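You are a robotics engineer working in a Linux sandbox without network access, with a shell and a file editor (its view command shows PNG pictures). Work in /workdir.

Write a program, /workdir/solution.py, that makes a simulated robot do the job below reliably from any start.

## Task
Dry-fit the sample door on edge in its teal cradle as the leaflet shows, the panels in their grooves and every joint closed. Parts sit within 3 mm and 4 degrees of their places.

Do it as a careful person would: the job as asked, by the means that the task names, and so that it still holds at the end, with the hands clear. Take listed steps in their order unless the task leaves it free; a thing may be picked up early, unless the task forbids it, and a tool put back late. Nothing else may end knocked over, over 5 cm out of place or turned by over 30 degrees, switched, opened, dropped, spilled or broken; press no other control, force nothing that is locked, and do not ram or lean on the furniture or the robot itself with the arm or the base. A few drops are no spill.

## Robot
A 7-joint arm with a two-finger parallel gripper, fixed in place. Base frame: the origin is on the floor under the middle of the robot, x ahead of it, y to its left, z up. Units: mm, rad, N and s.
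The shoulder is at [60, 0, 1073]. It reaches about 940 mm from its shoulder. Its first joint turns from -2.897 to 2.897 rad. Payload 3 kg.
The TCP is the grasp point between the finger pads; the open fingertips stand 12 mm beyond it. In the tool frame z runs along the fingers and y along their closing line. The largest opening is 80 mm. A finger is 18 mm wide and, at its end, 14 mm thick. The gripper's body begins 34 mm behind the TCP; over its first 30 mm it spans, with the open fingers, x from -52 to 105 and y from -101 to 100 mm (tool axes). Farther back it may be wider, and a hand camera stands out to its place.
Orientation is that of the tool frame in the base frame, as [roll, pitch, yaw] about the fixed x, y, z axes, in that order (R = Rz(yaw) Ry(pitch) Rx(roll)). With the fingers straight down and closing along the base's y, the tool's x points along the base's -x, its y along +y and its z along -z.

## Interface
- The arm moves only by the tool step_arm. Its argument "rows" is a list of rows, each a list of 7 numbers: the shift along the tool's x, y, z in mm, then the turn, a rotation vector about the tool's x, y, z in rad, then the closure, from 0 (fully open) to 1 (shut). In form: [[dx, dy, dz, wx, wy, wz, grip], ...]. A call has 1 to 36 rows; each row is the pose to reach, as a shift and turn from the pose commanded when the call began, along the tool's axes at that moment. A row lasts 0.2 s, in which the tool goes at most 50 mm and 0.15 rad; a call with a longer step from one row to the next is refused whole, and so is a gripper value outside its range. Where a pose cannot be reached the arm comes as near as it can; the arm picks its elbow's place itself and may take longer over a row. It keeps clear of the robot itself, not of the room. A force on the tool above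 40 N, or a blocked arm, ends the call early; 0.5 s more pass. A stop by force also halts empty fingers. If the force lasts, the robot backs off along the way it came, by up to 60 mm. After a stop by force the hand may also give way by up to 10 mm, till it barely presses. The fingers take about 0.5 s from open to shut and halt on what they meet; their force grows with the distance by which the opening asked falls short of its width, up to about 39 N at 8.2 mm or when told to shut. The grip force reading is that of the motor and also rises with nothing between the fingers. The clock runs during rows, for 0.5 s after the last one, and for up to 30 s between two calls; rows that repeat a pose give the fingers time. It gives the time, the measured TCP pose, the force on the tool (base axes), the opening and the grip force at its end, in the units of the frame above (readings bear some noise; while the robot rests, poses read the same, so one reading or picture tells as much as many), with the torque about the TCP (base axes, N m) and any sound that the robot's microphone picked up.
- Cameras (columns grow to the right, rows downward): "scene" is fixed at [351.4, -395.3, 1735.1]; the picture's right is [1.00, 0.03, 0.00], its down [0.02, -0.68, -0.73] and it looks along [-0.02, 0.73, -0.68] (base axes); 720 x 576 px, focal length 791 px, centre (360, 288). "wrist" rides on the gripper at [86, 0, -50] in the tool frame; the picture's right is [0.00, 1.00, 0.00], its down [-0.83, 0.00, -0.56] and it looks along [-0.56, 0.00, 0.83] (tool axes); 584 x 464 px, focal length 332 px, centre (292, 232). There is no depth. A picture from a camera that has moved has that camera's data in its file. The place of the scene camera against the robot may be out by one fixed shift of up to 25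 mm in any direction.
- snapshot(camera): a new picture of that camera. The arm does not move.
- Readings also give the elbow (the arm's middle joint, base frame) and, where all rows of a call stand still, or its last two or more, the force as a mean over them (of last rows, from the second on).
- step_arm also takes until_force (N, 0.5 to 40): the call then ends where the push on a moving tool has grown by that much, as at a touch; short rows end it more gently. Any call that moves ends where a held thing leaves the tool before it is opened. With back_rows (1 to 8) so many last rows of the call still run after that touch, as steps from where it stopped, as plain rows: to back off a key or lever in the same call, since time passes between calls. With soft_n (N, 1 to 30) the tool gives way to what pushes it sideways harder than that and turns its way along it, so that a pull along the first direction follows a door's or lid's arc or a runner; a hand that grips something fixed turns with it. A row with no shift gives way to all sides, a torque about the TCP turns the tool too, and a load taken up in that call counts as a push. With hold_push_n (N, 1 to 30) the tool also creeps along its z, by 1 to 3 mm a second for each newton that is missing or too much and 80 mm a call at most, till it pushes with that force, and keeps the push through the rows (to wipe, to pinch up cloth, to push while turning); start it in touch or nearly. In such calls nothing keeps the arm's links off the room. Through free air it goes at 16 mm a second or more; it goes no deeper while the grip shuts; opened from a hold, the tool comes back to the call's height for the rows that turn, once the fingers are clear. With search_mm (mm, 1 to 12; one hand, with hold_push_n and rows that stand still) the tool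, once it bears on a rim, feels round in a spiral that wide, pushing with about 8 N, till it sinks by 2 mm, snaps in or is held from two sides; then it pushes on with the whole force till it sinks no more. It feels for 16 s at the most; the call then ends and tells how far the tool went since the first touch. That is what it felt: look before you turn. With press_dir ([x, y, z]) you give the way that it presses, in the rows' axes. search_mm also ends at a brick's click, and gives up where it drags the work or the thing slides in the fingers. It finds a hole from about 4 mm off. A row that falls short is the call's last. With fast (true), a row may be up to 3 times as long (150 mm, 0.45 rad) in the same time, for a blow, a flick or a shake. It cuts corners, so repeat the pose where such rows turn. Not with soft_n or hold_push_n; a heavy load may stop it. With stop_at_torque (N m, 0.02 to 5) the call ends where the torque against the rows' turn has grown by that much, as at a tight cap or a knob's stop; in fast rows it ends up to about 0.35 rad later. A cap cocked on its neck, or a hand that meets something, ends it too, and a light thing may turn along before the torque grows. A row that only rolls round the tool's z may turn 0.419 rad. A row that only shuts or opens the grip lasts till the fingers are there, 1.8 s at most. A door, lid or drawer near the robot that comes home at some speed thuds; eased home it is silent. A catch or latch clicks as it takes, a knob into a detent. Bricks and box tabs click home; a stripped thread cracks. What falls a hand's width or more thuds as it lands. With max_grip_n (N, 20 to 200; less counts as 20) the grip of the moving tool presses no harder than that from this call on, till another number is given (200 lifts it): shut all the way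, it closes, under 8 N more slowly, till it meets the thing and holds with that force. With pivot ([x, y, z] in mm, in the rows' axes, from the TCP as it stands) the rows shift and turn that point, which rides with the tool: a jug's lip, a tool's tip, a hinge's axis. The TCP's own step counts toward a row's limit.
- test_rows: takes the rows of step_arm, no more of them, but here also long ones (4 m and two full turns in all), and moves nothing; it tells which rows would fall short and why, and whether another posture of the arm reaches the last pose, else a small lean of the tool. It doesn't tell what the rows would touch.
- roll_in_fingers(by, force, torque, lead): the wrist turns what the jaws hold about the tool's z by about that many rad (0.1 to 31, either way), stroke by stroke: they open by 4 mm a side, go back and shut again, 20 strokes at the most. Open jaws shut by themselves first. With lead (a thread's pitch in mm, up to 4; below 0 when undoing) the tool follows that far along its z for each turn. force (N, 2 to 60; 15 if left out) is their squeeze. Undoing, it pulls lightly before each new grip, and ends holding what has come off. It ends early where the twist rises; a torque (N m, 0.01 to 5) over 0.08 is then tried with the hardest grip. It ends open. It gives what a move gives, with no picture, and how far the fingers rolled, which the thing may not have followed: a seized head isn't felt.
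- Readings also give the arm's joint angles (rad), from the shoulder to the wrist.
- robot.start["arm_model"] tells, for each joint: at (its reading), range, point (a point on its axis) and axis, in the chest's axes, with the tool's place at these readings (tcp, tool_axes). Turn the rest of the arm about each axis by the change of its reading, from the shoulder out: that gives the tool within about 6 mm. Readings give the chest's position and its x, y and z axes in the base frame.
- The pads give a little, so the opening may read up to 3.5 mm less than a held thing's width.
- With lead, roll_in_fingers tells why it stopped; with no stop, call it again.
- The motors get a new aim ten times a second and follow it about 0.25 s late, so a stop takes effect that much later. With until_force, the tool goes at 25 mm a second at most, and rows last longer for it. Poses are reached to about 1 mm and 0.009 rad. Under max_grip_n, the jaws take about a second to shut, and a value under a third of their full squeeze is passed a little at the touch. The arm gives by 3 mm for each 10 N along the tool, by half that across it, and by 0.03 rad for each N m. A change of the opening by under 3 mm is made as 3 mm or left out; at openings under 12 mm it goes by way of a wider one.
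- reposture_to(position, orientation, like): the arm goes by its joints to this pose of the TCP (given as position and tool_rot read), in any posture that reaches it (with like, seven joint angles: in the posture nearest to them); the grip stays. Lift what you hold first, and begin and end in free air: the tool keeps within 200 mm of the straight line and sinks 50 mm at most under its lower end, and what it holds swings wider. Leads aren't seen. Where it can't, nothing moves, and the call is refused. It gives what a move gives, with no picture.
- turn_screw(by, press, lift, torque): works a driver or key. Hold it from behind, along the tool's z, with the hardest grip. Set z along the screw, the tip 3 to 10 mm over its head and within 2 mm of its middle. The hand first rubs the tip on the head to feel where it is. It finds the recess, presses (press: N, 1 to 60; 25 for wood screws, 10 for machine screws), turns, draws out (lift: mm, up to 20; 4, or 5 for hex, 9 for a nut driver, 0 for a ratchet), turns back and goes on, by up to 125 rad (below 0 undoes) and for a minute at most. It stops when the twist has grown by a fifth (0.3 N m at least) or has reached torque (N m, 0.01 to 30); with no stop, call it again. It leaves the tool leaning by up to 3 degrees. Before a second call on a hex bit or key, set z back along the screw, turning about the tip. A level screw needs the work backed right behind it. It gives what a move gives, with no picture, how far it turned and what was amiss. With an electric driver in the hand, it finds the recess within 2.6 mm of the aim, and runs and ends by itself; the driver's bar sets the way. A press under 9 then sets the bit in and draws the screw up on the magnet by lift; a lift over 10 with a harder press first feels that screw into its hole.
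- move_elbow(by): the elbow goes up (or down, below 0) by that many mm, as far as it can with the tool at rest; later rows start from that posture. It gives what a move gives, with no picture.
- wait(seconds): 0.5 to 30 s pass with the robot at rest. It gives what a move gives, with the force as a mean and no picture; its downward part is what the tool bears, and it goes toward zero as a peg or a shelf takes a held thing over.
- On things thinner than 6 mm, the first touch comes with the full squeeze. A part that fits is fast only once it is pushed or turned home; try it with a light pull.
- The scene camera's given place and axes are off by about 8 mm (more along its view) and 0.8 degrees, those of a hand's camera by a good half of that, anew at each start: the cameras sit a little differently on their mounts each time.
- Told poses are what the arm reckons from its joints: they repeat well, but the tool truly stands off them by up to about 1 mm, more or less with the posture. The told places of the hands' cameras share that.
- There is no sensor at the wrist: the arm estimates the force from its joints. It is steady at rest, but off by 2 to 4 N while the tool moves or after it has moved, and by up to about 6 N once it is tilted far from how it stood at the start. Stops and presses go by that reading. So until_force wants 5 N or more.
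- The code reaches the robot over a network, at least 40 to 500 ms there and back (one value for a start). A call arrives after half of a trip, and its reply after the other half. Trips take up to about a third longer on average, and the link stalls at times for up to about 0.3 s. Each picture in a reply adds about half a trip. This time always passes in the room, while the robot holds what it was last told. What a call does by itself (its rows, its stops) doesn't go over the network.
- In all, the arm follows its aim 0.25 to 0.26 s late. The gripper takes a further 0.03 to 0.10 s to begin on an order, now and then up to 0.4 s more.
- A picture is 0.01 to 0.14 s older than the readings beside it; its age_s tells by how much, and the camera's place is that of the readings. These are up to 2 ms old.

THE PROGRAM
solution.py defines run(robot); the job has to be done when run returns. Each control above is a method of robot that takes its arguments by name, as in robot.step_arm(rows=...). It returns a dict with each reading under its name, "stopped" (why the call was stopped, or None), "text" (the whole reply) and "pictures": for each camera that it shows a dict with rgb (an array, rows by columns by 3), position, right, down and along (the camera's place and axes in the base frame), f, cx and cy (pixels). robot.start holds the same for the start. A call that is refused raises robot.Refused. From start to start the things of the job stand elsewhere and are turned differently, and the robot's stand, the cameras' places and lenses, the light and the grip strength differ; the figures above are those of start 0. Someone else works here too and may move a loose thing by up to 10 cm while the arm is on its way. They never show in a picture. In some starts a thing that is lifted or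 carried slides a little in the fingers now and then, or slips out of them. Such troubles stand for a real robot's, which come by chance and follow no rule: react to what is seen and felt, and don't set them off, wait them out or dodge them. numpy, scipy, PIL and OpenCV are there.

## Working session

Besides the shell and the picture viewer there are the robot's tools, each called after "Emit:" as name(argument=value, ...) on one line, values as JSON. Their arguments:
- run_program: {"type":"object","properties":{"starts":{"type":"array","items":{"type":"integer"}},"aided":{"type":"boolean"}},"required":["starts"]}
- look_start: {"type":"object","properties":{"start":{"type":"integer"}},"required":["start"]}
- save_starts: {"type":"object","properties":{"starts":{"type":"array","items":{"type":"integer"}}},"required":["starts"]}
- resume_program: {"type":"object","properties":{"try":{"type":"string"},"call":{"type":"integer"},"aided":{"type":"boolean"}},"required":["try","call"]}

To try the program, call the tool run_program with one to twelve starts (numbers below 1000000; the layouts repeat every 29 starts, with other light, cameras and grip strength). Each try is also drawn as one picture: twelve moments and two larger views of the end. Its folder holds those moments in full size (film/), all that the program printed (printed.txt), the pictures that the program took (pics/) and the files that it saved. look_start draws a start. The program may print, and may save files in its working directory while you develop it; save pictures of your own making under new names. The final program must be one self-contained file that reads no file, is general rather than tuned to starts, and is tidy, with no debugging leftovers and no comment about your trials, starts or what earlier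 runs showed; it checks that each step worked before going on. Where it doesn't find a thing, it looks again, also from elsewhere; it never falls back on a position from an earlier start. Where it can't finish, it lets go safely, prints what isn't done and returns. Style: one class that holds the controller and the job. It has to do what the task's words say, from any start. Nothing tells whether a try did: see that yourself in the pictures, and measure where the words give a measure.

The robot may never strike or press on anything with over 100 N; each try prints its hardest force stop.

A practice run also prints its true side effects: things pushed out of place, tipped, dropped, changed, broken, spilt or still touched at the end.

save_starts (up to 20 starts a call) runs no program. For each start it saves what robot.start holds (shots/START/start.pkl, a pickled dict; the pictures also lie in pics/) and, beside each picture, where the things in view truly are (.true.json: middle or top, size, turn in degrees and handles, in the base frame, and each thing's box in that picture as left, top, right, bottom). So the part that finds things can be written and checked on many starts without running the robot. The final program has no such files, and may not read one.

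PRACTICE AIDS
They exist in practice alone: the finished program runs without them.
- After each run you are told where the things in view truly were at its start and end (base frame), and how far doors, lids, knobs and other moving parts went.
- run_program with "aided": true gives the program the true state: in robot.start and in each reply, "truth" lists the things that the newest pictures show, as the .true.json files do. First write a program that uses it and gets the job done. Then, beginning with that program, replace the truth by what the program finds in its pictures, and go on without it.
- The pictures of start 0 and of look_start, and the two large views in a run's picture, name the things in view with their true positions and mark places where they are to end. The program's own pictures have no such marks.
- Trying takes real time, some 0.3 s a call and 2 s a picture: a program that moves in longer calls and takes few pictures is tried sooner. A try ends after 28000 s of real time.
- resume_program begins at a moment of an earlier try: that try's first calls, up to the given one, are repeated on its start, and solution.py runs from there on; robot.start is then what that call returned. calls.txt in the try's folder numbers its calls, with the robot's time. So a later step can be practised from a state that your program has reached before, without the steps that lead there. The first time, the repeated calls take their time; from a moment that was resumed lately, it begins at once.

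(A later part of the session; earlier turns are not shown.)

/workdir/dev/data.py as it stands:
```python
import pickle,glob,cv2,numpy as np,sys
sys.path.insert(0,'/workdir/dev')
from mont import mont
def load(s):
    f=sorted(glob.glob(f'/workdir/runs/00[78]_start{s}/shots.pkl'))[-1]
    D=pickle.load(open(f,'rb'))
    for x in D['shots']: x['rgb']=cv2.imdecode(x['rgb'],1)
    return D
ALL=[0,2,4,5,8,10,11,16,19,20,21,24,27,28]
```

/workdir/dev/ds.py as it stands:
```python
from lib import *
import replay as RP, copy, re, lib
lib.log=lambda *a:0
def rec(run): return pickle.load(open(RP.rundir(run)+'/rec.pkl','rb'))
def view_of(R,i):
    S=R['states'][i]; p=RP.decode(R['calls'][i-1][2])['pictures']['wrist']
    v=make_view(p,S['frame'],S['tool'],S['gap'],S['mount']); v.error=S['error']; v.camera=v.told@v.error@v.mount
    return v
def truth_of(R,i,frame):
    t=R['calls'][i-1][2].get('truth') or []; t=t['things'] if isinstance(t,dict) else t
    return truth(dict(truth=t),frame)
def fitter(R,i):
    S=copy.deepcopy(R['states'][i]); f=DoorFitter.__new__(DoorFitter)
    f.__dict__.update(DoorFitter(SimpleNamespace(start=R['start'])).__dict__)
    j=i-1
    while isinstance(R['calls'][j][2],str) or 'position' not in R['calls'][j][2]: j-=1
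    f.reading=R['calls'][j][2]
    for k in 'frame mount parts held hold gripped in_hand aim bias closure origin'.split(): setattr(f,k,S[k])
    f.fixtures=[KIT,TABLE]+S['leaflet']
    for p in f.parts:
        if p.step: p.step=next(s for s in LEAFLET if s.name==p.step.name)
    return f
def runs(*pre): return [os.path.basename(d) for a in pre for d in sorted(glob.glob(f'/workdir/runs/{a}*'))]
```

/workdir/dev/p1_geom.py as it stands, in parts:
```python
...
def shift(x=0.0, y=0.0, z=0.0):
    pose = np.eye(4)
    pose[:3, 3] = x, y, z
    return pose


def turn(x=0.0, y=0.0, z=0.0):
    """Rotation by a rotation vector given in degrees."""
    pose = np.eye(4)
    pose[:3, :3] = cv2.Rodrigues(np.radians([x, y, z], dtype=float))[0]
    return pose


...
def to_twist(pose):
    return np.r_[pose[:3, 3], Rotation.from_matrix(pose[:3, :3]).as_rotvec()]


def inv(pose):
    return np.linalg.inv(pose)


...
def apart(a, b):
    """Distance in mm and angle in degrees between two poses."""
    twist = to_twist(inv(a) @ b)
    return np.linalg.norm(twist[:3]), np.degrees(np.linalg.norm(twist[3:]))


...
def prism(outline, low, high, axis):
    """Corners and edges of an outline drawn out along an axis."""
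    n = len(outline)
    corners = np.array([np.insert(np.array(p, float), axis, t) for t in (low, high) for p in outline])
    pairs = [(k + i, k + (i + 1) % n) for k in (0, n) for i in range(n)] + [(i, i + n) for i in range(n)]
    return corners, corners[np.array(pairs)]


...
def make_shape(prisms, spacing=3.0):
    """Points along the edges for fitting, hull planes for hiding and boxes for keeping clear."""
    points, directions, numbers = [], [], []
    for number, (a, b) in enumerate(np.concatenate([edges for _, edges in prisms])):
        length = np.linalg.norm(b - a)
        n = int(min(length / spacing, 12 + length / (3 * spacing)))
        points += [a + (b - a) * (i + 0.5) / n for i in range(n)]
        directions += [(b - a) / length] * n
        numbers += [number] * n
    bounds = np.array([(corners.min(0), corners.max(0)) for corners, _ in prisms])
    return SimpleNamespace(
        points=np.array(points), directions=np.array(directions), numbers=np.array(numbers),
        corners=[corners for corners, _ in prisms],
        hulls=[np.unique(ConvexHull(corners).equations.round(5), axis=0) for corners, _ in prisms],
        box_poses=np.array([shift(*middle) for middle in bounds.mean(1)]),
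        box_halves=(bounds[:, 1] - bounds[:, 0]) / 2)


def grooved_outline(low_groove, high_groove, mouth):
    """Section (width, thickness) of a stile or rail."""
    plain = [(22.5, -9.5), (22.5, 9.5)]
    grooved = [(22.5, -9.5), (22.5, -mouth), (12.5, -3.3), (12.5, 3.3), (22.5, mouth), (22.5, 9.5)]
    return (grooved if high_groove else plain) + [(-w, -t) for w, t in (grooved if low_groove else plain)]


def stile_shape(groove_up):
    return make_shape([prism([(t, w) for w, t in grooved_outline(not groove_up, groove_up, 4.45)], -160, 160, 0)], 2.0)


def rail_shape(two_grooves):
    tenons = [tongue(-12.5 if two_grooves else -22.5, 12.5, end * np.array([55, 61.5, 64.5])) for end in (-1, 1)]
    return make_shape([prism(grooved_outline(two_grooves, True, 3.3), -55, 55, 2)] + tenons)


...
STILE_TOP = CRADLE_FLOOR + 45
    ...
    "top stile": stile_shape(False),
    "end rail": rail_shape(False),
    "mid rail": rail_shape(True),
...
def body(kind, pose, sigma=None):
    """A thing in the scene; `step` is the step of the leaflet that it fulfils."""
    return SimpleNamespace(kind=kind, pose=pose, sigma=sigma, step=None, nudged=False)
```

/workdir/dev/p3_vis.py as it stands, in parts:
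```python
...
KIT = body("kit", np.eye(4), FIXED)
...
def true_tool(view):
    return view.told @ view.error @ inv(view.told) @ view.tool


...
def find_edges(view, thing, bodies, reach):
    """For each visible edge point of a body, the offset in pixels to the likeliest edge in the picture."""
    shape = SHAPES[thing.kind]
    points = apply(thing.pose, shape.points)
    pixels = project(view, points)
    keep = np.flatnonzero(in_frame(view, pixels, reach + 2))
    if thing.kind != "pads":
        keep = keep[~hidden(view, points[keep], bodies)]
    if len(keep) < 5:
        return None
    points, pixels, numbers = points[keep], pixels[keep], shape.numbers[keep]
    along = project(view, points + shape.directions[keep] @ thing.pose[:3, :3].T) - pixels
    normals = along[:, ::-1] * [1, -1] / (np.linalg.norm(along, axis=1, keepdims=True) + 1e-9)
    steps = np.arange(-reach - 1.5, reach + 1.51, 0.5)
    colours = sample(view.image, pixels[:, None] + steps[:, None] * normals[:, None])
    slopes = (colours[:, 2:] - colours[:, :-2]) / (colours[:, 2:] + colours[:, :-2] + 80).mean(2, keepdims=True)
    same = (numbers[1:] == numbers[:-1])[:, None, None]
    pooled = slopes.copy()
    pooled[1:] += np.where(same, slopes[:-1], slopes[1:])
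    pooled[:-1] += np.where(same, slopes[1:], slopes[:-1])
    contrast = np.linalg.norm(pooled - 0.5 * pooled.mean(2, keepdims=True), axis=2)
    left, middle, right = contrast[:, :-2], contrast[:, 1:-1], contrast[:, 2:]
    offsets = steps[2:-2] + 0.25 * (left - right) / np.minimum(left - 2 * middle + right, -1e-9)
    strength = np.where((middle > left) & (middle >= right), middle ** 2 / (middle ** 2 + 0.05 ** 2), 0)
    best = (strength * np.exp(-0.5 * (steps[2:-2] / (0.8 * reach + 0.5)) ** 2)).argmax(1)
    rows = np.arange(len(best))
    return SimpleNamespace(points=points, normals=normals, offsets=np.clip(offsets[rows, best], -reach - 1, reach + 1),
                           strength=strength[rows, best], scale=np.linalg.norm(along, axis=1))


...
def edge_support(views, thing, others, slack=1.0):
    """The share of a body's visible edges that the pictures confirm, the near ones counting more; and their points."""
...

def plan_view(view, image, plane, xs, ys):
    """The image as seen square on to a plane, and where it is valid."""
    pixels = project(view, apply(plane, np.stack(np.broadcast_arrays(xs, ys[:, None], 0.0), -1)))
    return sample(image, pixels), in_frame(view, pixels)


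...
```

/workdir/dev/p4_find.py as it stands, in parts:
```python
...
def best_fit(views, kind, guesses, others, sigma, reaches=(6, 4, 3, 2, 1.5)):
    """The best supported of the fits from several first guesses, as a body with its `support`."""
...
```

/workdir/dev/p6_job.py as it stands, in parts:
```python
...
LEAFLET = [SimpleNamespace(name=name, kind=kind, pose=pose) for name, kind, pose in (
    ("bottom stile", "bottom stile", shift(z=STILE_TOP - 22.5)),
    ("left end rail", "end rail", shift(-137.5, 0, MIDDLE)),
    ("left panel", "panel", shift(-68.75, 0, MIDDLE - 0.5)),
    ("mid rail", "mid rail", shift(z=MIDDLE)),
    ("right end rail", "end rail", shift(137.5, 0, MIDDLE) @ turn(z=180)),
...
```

```bash
cd /workdir/dev && cp p6_job.py old3_p6.txt && cp p4_find.py old3_p4.txt && cat > t28.py <<'E'
from lib import *
H=pickle.load(open('cache/holds.pkl','rb'))
from collections import Counter
print(Counter((h['kind'],round(h['width']),h['first']) for h in H))
for h in H:
    if np.linalg.norm(h['d'])>3.5 or h['dt']>3: print(h['run'],h['i'],h['kind'],h['width'],h['first'],h['d'].round(1),round(h['dt']))
E
python t28.py; python slips.py 014 015 016
```

```text
Counter({('end rail', 45, np.False_): 50, ('top stile', 19, np.False_): 42, ('panel', 6, np.False_): 36, ('bottom stile', 19, np.False_): 34, ('end rail', 45, True): 28, ('top stile', 19, True): 27, ('mid rail', 19, np.False_): 21, ('panel', 6, True): 20, ('mid rail', 45, np.False_): 20, ('end rail', 19, np.False_): 18, ('bottom stile', 19, True): 15, ('mid rail', 45, True): 13, ('end rail', 19, True): 9, ('mid rail', 19, True): 9})
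016_start1 117 panel 6.0 False [ 0.2 -0.8 16. ] 0
016_start1 120 panel 6.0 False [-0.4  0.1 15.2] 0
016_start13 184 bottom stile 19.0 True [-3.8  0.6  0.9] 0
016_start15 50 top stile 19.0 False [-0.1  0.5 27. ] 0
016_start24 41 top stile 19.0 True [-1.3 -0.1 -3.5] 1
016_start24 50 top stile 19.0 False [-0.6 -0.5 -3.6] 0
016_start26 47 top stile 19.0 False [ 3.  -0.3 -2.2] 0
016_start26 50 top stile 19.0 False [ 2.  -0.4 -3. ] 0
016_start3 49 top stile 19.0 False [ 1.7 -0.7 -3.4] 1
016_start3 52 top stile 19.0 False [ 2.2 -0.1 -3.5] 1
016_start7 52 top stile 19.0 False [ 2.4  0.8 -2.5] 0
016_start9 42 bottom stile 19.0 True [11.4 -0.6 -0.6] 0
016_start9 46 bottom stile 19.0 False [11.8 -0.3 -0.4] 1
016_start9 49 bottom stile 19.0 False [12.2 -0.  -0.8] 1
016_start9 55 bottom stile 19.0 False [12.3 -0.4 -4. ] 13
016_start9 61 bottom stile 19.0 False [12.8  0.3 -5.4] 3
016_start9 67 bottom stile 19.0 False [12.2  0.8 -5.6] 16
016_start9 73 bottom stile 19.0 False [12.4  0.5 -5.6] 4
016_start9 79 bottom stile 19.0 False [12.3  0.3 -4.6] 17
016_start9 85 bottom stile 19.0 False [12.2 -0.4 -5.2] 10
016_start9 92 bottom stile 19.0 False [12.2 -0.  -4.9] 12
016_start9 95 bottom stile 19.0 False [12.   0.1 -5.4] 1
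014_start1 156 shift mid rail g19 [-5. -0.  2.] tilt1; 203 shift end rail g45 [-69.  -0. -11.] tilt123
014_start11 
014_start20 41 DROP stile +37 at[  1. 111.  74.] step S ; 103 shift end rail g45 [ 1.  1. -2.] tilt92
014_start24 60 shift mid rail g45 [0. 2. 4.] tilt90; 136 shift end rail g19 [-2.  1. -0.] tilt0; 183 shift mid rail g45 [-3.  3. -0.] tilt179
014_start26 45 shift end rail g44 [3. 1. 1.] tilt92; 90 DROP end rail +69 at[-137.    1.  220.] step  
014_start6 41 shift stile g19 [-1.  0. 17.] tilt179; 71 shift end rail g45 [3. 1. 1.] tilt0
014_start7 
014_start8 
016_start1 89 DROP panel +57 at[310.  50. 161.] step S ; 116 shift panel g6 [ 1. -1. 15.] tilt0
016_start12 
016_start13 70 DROP end rail +275 at[-118. -107.  292.] repo S ; 398 DROP panel +48 at[310. -60. 154.] step S ; 823 shift stile g19 [ 0.  0. 20.] tilt179; 976 shift stile g19 [-0. -1. 26.] tilt179
016_start14 
016_start15 49 shift stile g19 [-0.  1. 28.] tilt179
016_start17 
016_start18 21 DROP stile +55 at[ 184. -129.   82.] step S ; 203 DROP panel +167 at[ 49.  46. 270.] repo S 
016_start24 
016_start26 189 DROP mid rail +280 at[-74. -60. 293.] repo S ; 318 DROP end rail +216 at[ 27. -69. 232.] repo S 
016_start3 
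016_start7 
016_start9 54 shift stile g19 [-0. -1. -4.] tilt14; 739 shift stile g19 [ 1. -1. 25.] tilt179; 892 shift stile g19 [-1. -0. 16.] tilt179; 916 DROP stile +173 at[204.  76. 198.] repo S 
```

```bash
cd /workdir/dev && head -30 ../runs/016_start9/log.txt | cut -c1-260; cat ov.py; python - <<'E'
from ds import *
R=rec('016_start9')
S=R['states']; i=min(S)
for j in range(1,42):
    if R['calls'][j-1][0]=='snapshot':
        print(j,R['calls'][j-1][1],[(t[1].round(),round(t[2]),t[3]) for t in truth_of(R,j,S[i]['frame']) if 'stile' in t[0]])
E
```

```text
10 kit [0.72 5812] [-1.8 0.3 6.5 0.01 -0.08 0.3] lea[16 180 -11]0.74
10 stock [pan[310 -60 65]0.71 pan[311 51 64]0.68 top[-0 110 22]0.85 bot[0 -105 23]0.80 end[-194 105 11]0.72 end[-64 -158 10]0.65 mid[-339 -171 7]0.67]
10 STEP bottom stile
10 pick bottom stile 0 41 [0.14 -105.1 22.7] [0 0 4.5 180 0 0]
12 hover bottom stile 0.86 [-0.32 0.03 0.28 -0.04 -0 0.07] [-0.18 -105.1 23]
16 gap 18.9 35.9 [-0.4 0.6 -0.3]
18 hold bottom stile 0.86 [-0.02 -0.6 -0.29 -0.15 0.28 -0.14] [-0.48 -104.3 23.7]
24 hold bottom stile 0.87 [-0 -0.35 0.02 -0.05 0.01 -0.13] [0.26 -0.32 153.1]
27 hold bottom stile 0.87 [-0.01 -0.39 -0.21 -0.07 0.16 -0.15] [-0.26 -0.23 119.9]
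29 lower [-0.77 0.06 0.92] [-1.4 0.5 2.8] True
34 inspect bottom stile 0.8 [-12.1 0.26 32.5] 0.04 False
34 STEP bottom stile
34 pick bottom stile 0 41 [-12.1 0.26 32.5] [0 0 4.5 180 0 0]
36 hover bottom stile 0.84 [0 0.01 0.33 -0.04 -0.01 0.05] [-12.1 0.27 32.9]
40 gap 18.9 36.4 [-2.1 2.1 -0.9]
42 hold bottom stile 0.88 [-0.04 -0.64 -0.45 -0.14 0.51 -0.09] [-12.5 0.41 33.5]
46 hold bottom stile 0.83 [-0.04 -0.46 -0.48 -0.08 0.53 -0.13] [0.04 -0.47 152.7]
49 hold bottom stile 0.85 [-0.04 -0.44 -0.45 -0.09 0.47 -0.14] [-0.3 -0.22 120.3]
51 lower [-0.67 0.16 37] [-0.6 0.6 -0.8] True
55 hold bottom stile 0.63 [-0.04 1.7 -0.29 0.54 9 -1.3] [0.17 -1.7 120.1]
57 lower [0.18 0.86 49.8] [-1.5 -0.1 -1] True
61 hold bottom stile 0.52 [0.59 -0.61 11.6 0.28 16.3 0.22] [-2 2.6 108.3]
63 lower [-0.83 0.95 53.3] [0.5 1.5 -3.5] True
67 hold bottom stile 0.46 [-0 0.03 -0.08 0.09 8.9 0.04] [3.3 0.12 131.7]
69 lower [1.3 0.64 48.6] [0 0.2 -3.5] True
73 hold bottom stile 0.48 [-0.01 -0.31 12.3 -0.32 16.2 -0.05] [-0.13 1.2 108.4]
75 lower [2.2 1.7 53.3] [-0.4 -0.3 -1.3] True
79 hold bottom stile 0.71 [0.1 0.52 0.33 -0.69 14.9 -0.39] [4 -1.9 131.5]
81 lower [-1 -0.37 68.9] [-0.4 0 -4.9] True
85 hold bottom stile 0.72 [-0.02 -0.12 -0.18 -0.19 14.7 -0.03] [-0.02 0.22 120.6]
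# overlay of beliefs right after given snapshot calls: ov.py RUN ids [new] 
from replay import *
def overlays(run,ids,new=False,sc=1.5,rot=False):
    G={'VERBOSE':False}; exec(compile(source(run,new),'sol','exec'),G)
    out=[]; last={}
    look=G['DoorFitter'].look
    def l(self,*a,**k):
        v=look(self,*a,**k); last[r.i]=v; return v
    G['DoorFitter'].look=l
    class R2(Replay):
        def __getattr__(s,name):
            c=Replay.__getattr__(s,name)
            def call(**k):
                if s.i in ids and s.i in last:
                    im=draw(G,last.pop(s.i),f.parts,[G['KIT']],sc); out.append(np.ascontiguousarray(im[::-1,::-1]) if rot else im)
                return c(**k)
            return call
    r=R2(run,max(ids)); r.G=G; f=G['DoorFitter'](r)
    try: f.work()
    except Stop: pass
    except Exception as e: print('exc',e)
    for i in ids:
        if i in last: out.append(draw(G,last.pop(i),f.parts,[G['KIT']],sc))
    return out
if __name__=='__main__':
    ids=[int(x) for x in sys.argv[2].split(',')]
    mont(overlays(sys.argv[1],ids,'new' in sys.argv,1.5,'rot' in sys.argv),min(len(ids),2) if len(ids)<5 else 3,'/workdir/v/m.png',1 if len(ids)<5 else 0.75)
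2 {'camera': 'wrist'} [(array([  -0., -106.,   23.]), 0, 0), (array([ -0., 109.,  23.]), 0, 180)]
4 {'camera': 'wrist'} [(array([  -0., -106.,   23.]), 0, 0), (array([ -0., 109.,  23.]), 0, 180)]
6 {'camera': 'wrist'} [(array([  -0., -106.,   23.]), 0, 0), (array([ -0., 109.,  23.]), 0, 180)]
8 {'camera': 'wrist'} [(array([  -0., -106.,   23.]), 0, 0), (array([ -0., 109.,  23.]), 0, 180)]
10 {'camera': 'wrist'} [(array([  -0., -106.,   23.]), 0, 0), (array([ -0., 109.,  23.]), 0, 180)]
12 {'camera': 'wrist'} [(array([  -0., -106.,   23.]), 0, 0), (array([ -0., 109.,  23.]), 0, 180)]
17 {'camera': 'scene'} [(array([  -0., -105.,   24.]), 0, 0), (array([ -0., 109.,  23.]), 0, 180)]
18 {'camera': 'wrist'} [(array([  -0., -105.,   24.]), 0, 0), (array([ -0., 109.,  23.]), 0, 180)]
23 {'camera': 'scene'} [(array([ -0.,  -1., 153.]), 0, 0), (array([ -0., 109.,  23.]), 0, 180)]
24 {'camera': 'wrist'} [(array([ -0.,  -1., 153.]), 0, 0), (array([ -0., 109.,  23.]), 0, 180)]
26 {'camera': 'scene'} [(array([ -0.,  -1., 120.]), 0, 0), (array([ -0., 109.,  23.]), 0, 180)]
27 {'camera': 'wrist'} [(array([ -0.,  -1., 120.]), 0, 0), (array([ -0., 109.,  23.]), 0, 180)]
34 {'camera': 'wrist'} [(array([-0., -1., 33.]), 0, 0), (array([ -0., 109.,  23.]), 0, 180)]
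36 {'camera': 'wrist'} [(array([-0., -1., 33.]), 0, 0), (array([ -0., 109.,  23.]), 0, 180)]
41 {'camera': 'scene'} [(array([-1.,  0., 34.]), 0, 0), (array([ -0., 109.,  23.]), 0, 180)]
```

```bash
cd /workdir/dev && python - <<'E'
import re
s=open('p1_geom.py').read()
s=s.replace('''    points, directions, numbers = [], [], []
    for number''','''    points, directions, numbers, lengths = [], [], [], []
    for number''')
s=s.replace('''        numbers += [number] * n
''','''        numbers += [number] * n
        lengths += [length / max(n, 1)] * n
''')
s=s.replace('''numbers=np.array(numbers),
''','''numbers=np.array(numbers), lengths=np.array(lengths),
''')
s=s.replace('''def stile_shape(groove_up):
    return make_shape([prism([(t, w) for w, t in grooved_outline(not groove_up, groove_up, 4.45)], -160, 160, 0)], 2.0)
''','''def stile_shape(groove_up, ends_only=False):
    corners, edges = prism([(t, w) for w, t in grooved_outline(not groove_up, groove_up, 4.45)], -160, 160, 0)
    return make_shape([(corners, edges[edges[:, 0, 0] == edges[:, 1, 0]] if ends_only else edges)], 2.0)
''')
s=s.replace('''    "end rail": rail_shape(False),''','''    "stile ends": stile_shape(False, ends_only=True),
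    "end rail": rail_shape(False),''')
open('p1_geom.py','w').write(s)
s=open('p3_vis.py').read()
s=s.replace('''                           strength=strength[rows, best], scale=np.linalg.norm(along, axis=1))''','''                           strength=strength[rows, best], scale=np.linalg.norm(along, axis=1), lengths=shape.lengths[keep])''')
s=s.replace('''def plan_view(''','''def evidence(views, thing, others, slack=1.0):
    """How many pixels of a body's edges the pictures confirm, less a part of those that they don't."""
    found = filter(None, (find_edges(view, thing, [thing] + others, 2.5 * slack) for view in views))
    return sum((f.strength * np.exp(-0.5 * (f.offsets / slack) ** 2) - 0.3) @ (f.scale * f.lengths) for f in found)


def plan_view(''')
open('p3_vis.py','w').write(s)
E
cat > t29.py <<'E'
from lib import *
H=[h for h in pickle.load(open('cache/holds.pkl','rb')) if not h['first'] and not (h['run']=='016_start9' and 'bottom' in h['kind']) and h['kind']!='panel']
far, near = (14, 10, 7, 5, 3, 2, 1.5), (5, 3, 2, 1.5)
def cands(view, part, width, others):
    tool = true_tool(view)
    def slid(xs, zs, pitches, slack, sigma, reaches, most):
        guesses = [tool @ shift(x, 0, z) @ turn(y=pitch) @ inv(tool) @ part.pose for x, z, pitch in product(xs, zs, pitches)]
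        sc=[evidence([view],body(part.kind,g),[],slack) for g in guesses]
        return [best_fit([view], part.kind, [guesses[i]], others, sigma, reaches) for i in np.argsort(sc)[::-1][:most]]
    stayed = best_fit([view], part.kind, [part.pose], others, *(([0.7, 3, 3, 4, 0.7, 0.7], far) if width > 40 else ([0.4, 0.7, 0.4, 0.5, 1, 0.5], near)))
    if width>40: fits=slid(range(-30,31,5),range(-30,31,5),(0,),4,[1.4,6,6,8,1.4,1.4],far,6)
    else: fits=slid([0],range(-3,34,2),(0,-5,5),3,[.8,1.4,.8,1,2,1],far[1:],6)
    out=[stayed]+fits
    for b in out: b.ev=evidence([view],b,others)
    return out
rng=np.random.default_rng(0); RES=[]
for h in H[int(sys.argv[1])::2]:
    v=h['view']; v.image=cv2.imdecode(v.image,1).astype(np.float32); T=true_tool(v)
    true=shift(*(T[:3,:3]@(h['d']*[1,0,1])))@T@h['gripped'] if h['d'][2]>10 else T@h['gripped']
    for slip in (0,rng.uniform(10,28)):
        down=inv(T)[:3,:3]@[0,0,-1]*[1,0,1]
        prior=T@h['gripped'] if not slip else shift(*(T[:3,:3]@(-slip*down)))@true
        t=time.time(); C=cands(v,body(h['kind'],prior),h['width'],h['others'])
        RES.append(dict(run=h['run'],i=h['i'],key=f"{h['kind'][-5:]}{h['width']:.0f}",slip=slip or (h['d'][2]>10)*h['d'][2],t=time.time()-t,
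            c=[(b.support,b.ev,*(to_twist(inv(T)@b.pose@inv(true)@T)[[0,2,4]]*[1,1,57.3])) for b in C]))
pickle.dump(RES,open(f'cache/t29_{sys.argv[1]}.pkl','wb'))
E
python t29.py 0 & python t29.py 1; wait; cat > t30.py <<'E'
from lib import *
R=sum((pickle.load(open(f'cache/t29_{k}.pkl','rb')) for k in (0,1)),[])
for key in sorted({r['key'] for r in R}):
    for slip in (0,1):
        X=[r for r in R if r['key']==key and bool(r['slip'])==slip]; rat=[]
        for r in X:
            c=np.array(r['c']); b=c[1:][c[1:,1].argmax()]; ok=lambda e:np.abs(e[2:][('stile' in key):]).max()<3
            rat.append((c[0,1],b[1],b[1]-c[0,1],ok(c[0]),ok(b),c[0,0],b[0]))
            if (not slip and (not ok(c[0]) or not ok(b) and b[1]>c[0,1]) ) or slip and (not ok(b) or b[1]<c[0,1]*1.2+30): print('   ',r['run'],r['i'],key,round(r['slip']),c[0].round(2),b.round(2))
        rat=np.array(rat,float); print(key,slip,len(X),'stay ev',np.percentile(rat[:,0],[0,10,50,100]).round(),'diff',np.percentile(rat[:,2],[0,10,50,90,100]).round(),'sup',np.percentile(rat[:,5+slip],[0,10,50]).round(2),np.mean([r['t'] for r in X]).round(2))
E
python t30.py
```

```text
 rail19 0 39 stay ev [397. 491. 590. 744.] diff [-51.   2.  25.  66. 247.] sup [0.55 0.67 0.75] 0.16
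    016_start12 140  rail19 23 [  0.79 501.88  -0.18 -23.14  -0.57] [  0.78 570.95  -0.7   -6.15  -0.39]
    016_start12 238  rail19 25 [  0.76 540.79   0.12 -24.69  -0.07] [  0.78 611.69   0.08  -1.71   0.03]
    016_start12 273  rail19 10 [  0.8  583.06   0.14 -10.05   0.02] [  0.84 631.07   0.42  -1.1   -0.13]
    016_start12 311  rail19 25 [  0.76 531.36   0.14 -25.44  -0.12] [  0.69 569.86   0.03  -0.73  -0.16]
    016_start18 312  rail19 12 [  0.68 491.14   0.07 -11.51  -0.03] [  0.7  525.36   0.2   -0.58   0.32]
    016_start26 146  rail19 13 [  0.74 586.02  -0.1  -12.7   -0.04] [  0.85 729.67   0.08  -1.22  -0.07]
    016_start9 269  rail19 24 [  0.68 425.61   0.17 -24.15  -0.29] [  0.71 524.56   0.11  -0.59  -0.1 ]
    016_start12 143  rail19 23 [  0.81 539.46   0.05 -23.14  -0.41] [  0.78 628.56  -0.58  -0.37   0.13]
    016_start12 241  rail19 25 [  0.78 549.77   0.1  -24.69  -0.02] [  0.79 620.03   0.09  -1.68   0.07]
    016_start12 308  rail19 10 [  0.8  561.21  -0.11 -10.05  -0.06] [  0.8  570.16  -0.25  -5.06  -0.07]
    016_start17 94  rail19 19 [  0.66 400.57  -0.07 -18.75  -0.1 ] [  0.7  506.61  -0.31  -0.17   0.54]
    016_start18 309  rail19 21 [  0.69 489.32  -0.12 -21.22   0.  ] [  0.73 550.6    0.15  -0.12   0.15]
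 rail19 1 39 stay ev [237. 394. 469. 594.] diff [  9.  59. 162. 295. 368.] sup [0.63 0.7  0.79] 0.15
    016_start17 196  rail45 0 [  0.78 357.02   1.33   1.46   0.25] [  0.84 379.5    7.01   5.51  -0.88]
    016_start24 73  rail45 0 [  0.62 499.63   1.8    0.17  -0.33] [  0.66 809.53  30.13 -17.47  -2.48]
    016_start12 217  rail45 0 [  0.87 498.35   0.74   1.12   0.2 ] [  0.87 500.89   4.11   4.48   0.23]
    016_start24 70  rail45 0 [  0.63 501.06   2.06   1.09  -0.27] [  0.69 853.96  30.27 -16.78  -2.67]
 rail45 0 70 stay ev [340. 418. 553. 870.] diff [-54.  -2.   1.  13. 353.] sup [0.6  0.64 0.84] 0.25
    016_start17 196  rail45 20 [  0.44 123.62 -15.61 -13.66  -0.59] [  0.84 379.56   7.02   5.52  -0.89]
    016_start24 73  rail45 14 [   0.18 -171.78   -0.32  -16.77   -1.53] [  0.67 842.78  30.34 -22.22  -2.49]
    016_start24 70  rail45 24 [   0.16 -258.29    0.51  -23.42    0.99] [  0.69 852.22  30.27 -16.79  -2.68]
 rail45 1 70 stay ev [-480. -145.  218.  337.] diff [ 180.  237.  319.  885. 1156.] sup [0.59 0.69 0.84] 0.23
stile19 0 63 stay ev [ -21.  302.  511. 1149.] diff [-935.   -7.   29.  239.  610.] sup [0.29 0.62 0.82] 0.13
    016_start24 23 stile19 12 [  0.42 231.32  -0.19 -11.76   1.01] [  0.46 281.82  -0.11   3.45   0.07]
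stile19 1 65 stay ev [-489. -355.  -48.  553.] diff [  50.  441.  648. 1319. 1561.] sup [0.46 0.8  0.86] 0.12
```

```bash
cd /workdir/dev && cat > mkdoors.py <<'E'
from ds import *
out=[]
for run in runs(*sys.argv[1:]):
    R=rec(run); seen=set()
    for i,S in R['states'].items():
        if S['where']!='inspect': continue
        T=truth_of(R,i,S['frame']); parts=[]
        for n,c,yaw,tilt in T:
            if abs(c[1])<10 and abs(c[0])<150 and c[2]>25 and min(tilt,180-tilt)<3:
                kind={'door panel':'panel','door stile':'top stile' if c[2]>100 else 'bottom stile'}.get(n,n)
                h=next(s.pose[2,3] for s in LEAFLET if s.kind==kind)
                if abs(c[2]-h)>2.5: print(run,i,kind,c.round(),tilt)
                parts.append(body(kind,shift(c[0],0,h)@turn(z=180*((abs(yaw)>90)!=(tilt>90)))))
        key=tuple(sorted((p.kind,round(p.pose[0,3]/20)) for p in parts))
        if key in seen: continue
        seen.add(key); v=view_of(R,i); v.image=cv2.imencode('.png',v.image.round().astype(np.uint8))[1]
        out.append(dict(run=run,i=i,view=v,parts=parts,leaflet=S['leaflet']))
pickle.dump(out,open('cache/doors.pkl','wb')); print(len(out))
E
python mkdoors.py 016; cat > t31.py <<'E'
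from lib import *
D=pickle.load(open('cache/doors.pkl','rb')); near=(4,3,2,1.5); RES=[]
def both(view,part,others,base):
    guesses=[part.pose@shift(x) for x in ((0,) if 'stile' in part.kind else (0,-5,5))]
    seated = best_fit([view], part.kind, guesses, others, [2, 0.5, 0.2, 0.2, 0.1, 0.3], near)
    caught = [seated.pose @ shift(z=z) @ turn(y=tilt) for z, tilt in ((9, 0), (4.5, 1.7), (4.5, -1.7), (9, 3.2), (9, -3.2))]
    leaning = [shift(z=STILE_TOP) @ turn(x=lean) @ shift(z=-STILE_TOP) @ part.pose for lean in (-8, -6, -3.5, 3.5, 6, 8)]
    a = best_fit([view], part.kind, caught, others, [2, .5, 2, .3, 1, 0.3], near)
    b = best_fit([view], part.kind, leaning, others, [2, 1, 1, 1.5, .3, 0.5], near)
    return seated.count,seated.support,a.support,apart(a.pose,seated.pose)[0],b.support,apart(b.pose,seated.pose)[0]
for d in D[int(sys.argv[1])::2]:
    v=d['view']; v.image=cv2.imdecode(v.image,1).astype(np.float32); lid=any(p.kind=='top stile' for p in d['parts'])
    for p in d['parts']:
        o=[KIT]+d['leaflet']+[q for q in d['parts'] if q is not p]
        r=both(v,p,o,0)
        low=best_fit([v],p.kind,[shift(z=-9)@p.pose],[KIT]+d['leaflet'],[2,.5,.2,.2,.1,.3],near).support
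        e=0
        if 'stile' in p.kind:
            xs=np.arange(-60,61,1.5); sc=[edge_support([v],body('stile ends',p.pose@shift(x)@(turn(x=180) if 'bottom' in p.kind else np.eye(4))),o,1.0)[0] for x in xs]; e=xs[np.argmax(sc)]; low=max(sc)
        RES.append((d['run'],d['i'],p.kind,lid,*r,low,e))
pickle.dump(RES,open(f'cache/t31_{sys.argv[1]}.pkl','wb'))
E
python t31.py 0 & python t31.py 1; wait; python - <<'E'
from lib import *
R=sum((pickle.load(open(f'cache/t31_{k}.pkl','rb')) for k in (0,1)),[])
for key in sorted({r[2:4] for r in R}):
    X=np.array([r[4:] for r in R if r[2:4]==key],float); X=X[X[:,0]>=20]
    if not len(X): continue
    P=lambda a:np.percentile(a,[0,10,50,90,100]).round(2)
    print(key,len(X),'seated',P(X[:,1]),'caught-',P((X[:,2]-X[:,1])*(X[:,3]>2))[3:],'lean-',P((X[:,4]-X[:,1])*(X[:,5]>2))[3:],'low',P(X[:,6]),'e',P(X[:,7]))
E
```

```text
70
('bottom stile', False) 64 seated [0.56 0.68 0.77 0.86 0.9 ] caught- [0. 0.] lean- [-0.  0.] low [0.6  0.67 0.75 0.84 0.87] e [-24.   -1.5   0.    0.   10.5]
('bottom stile', True) 5 seated [0.68 0.68 0.69 0.7  0.71] caught- [-0.  0.] lean- [0. 0.] low [0.69 0.7  0.73 0.8  0.81] e [-10.5  -6.9   0.    0.9   1.5]
('end rail', False) 65 seated [0.47 0.54 0.64 0.71 0.78] caught- [-0.09  0.03] lean- [0.12 0.14] low [0.29 0.3  0.34 0.41 0.49] e [0. 0. 0. 0. 0.]
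('end rail', True) 10 seated [0.5  0.52 0.6  0.65 0.69] caught- [0.02 0.08] lean- [0.21 0.25] low [0.27 0.29 0.31 0.33 0.34] e [0. 0. 0. 0. 0.]
('mid rail', False) 31 seated [0.59 0.65 0.72 0.78 0.86] caught- [-0.09 -0.06] lean- [-0.06  0.03] low [0.27 0.32 0.34 0.41 0.48] e [0. 0. 0. 0. 0.]
('mid rail', True) 5 seated [0.59 0.59 0.62 0.65 0.65] caught- [-0.  0.] lean- [0.11 0.11] low [0.27 0.28 0.29 0.3  0.3 ] e [0. 0. 0. 0. 0.]
('panel', False) 47 seated [0.6  0.68 0.75 0.8  0.84] caught- [0. 0.] lean- [0.01 0.02] low [0.05 0.07 0.12 0.28 0.29] e [0. 0. 0. 0. 0.]
('top stile', True) 5 seated [0.75 0.76 0.76 0.8  0.8 ] caught- [-0.31 -0.3 ] lean- [-0.12 -0.09] low [0.65 0.66 0.74 0.84 0.89] e [-1.5 -0.9  0.   0.   0. ]
```

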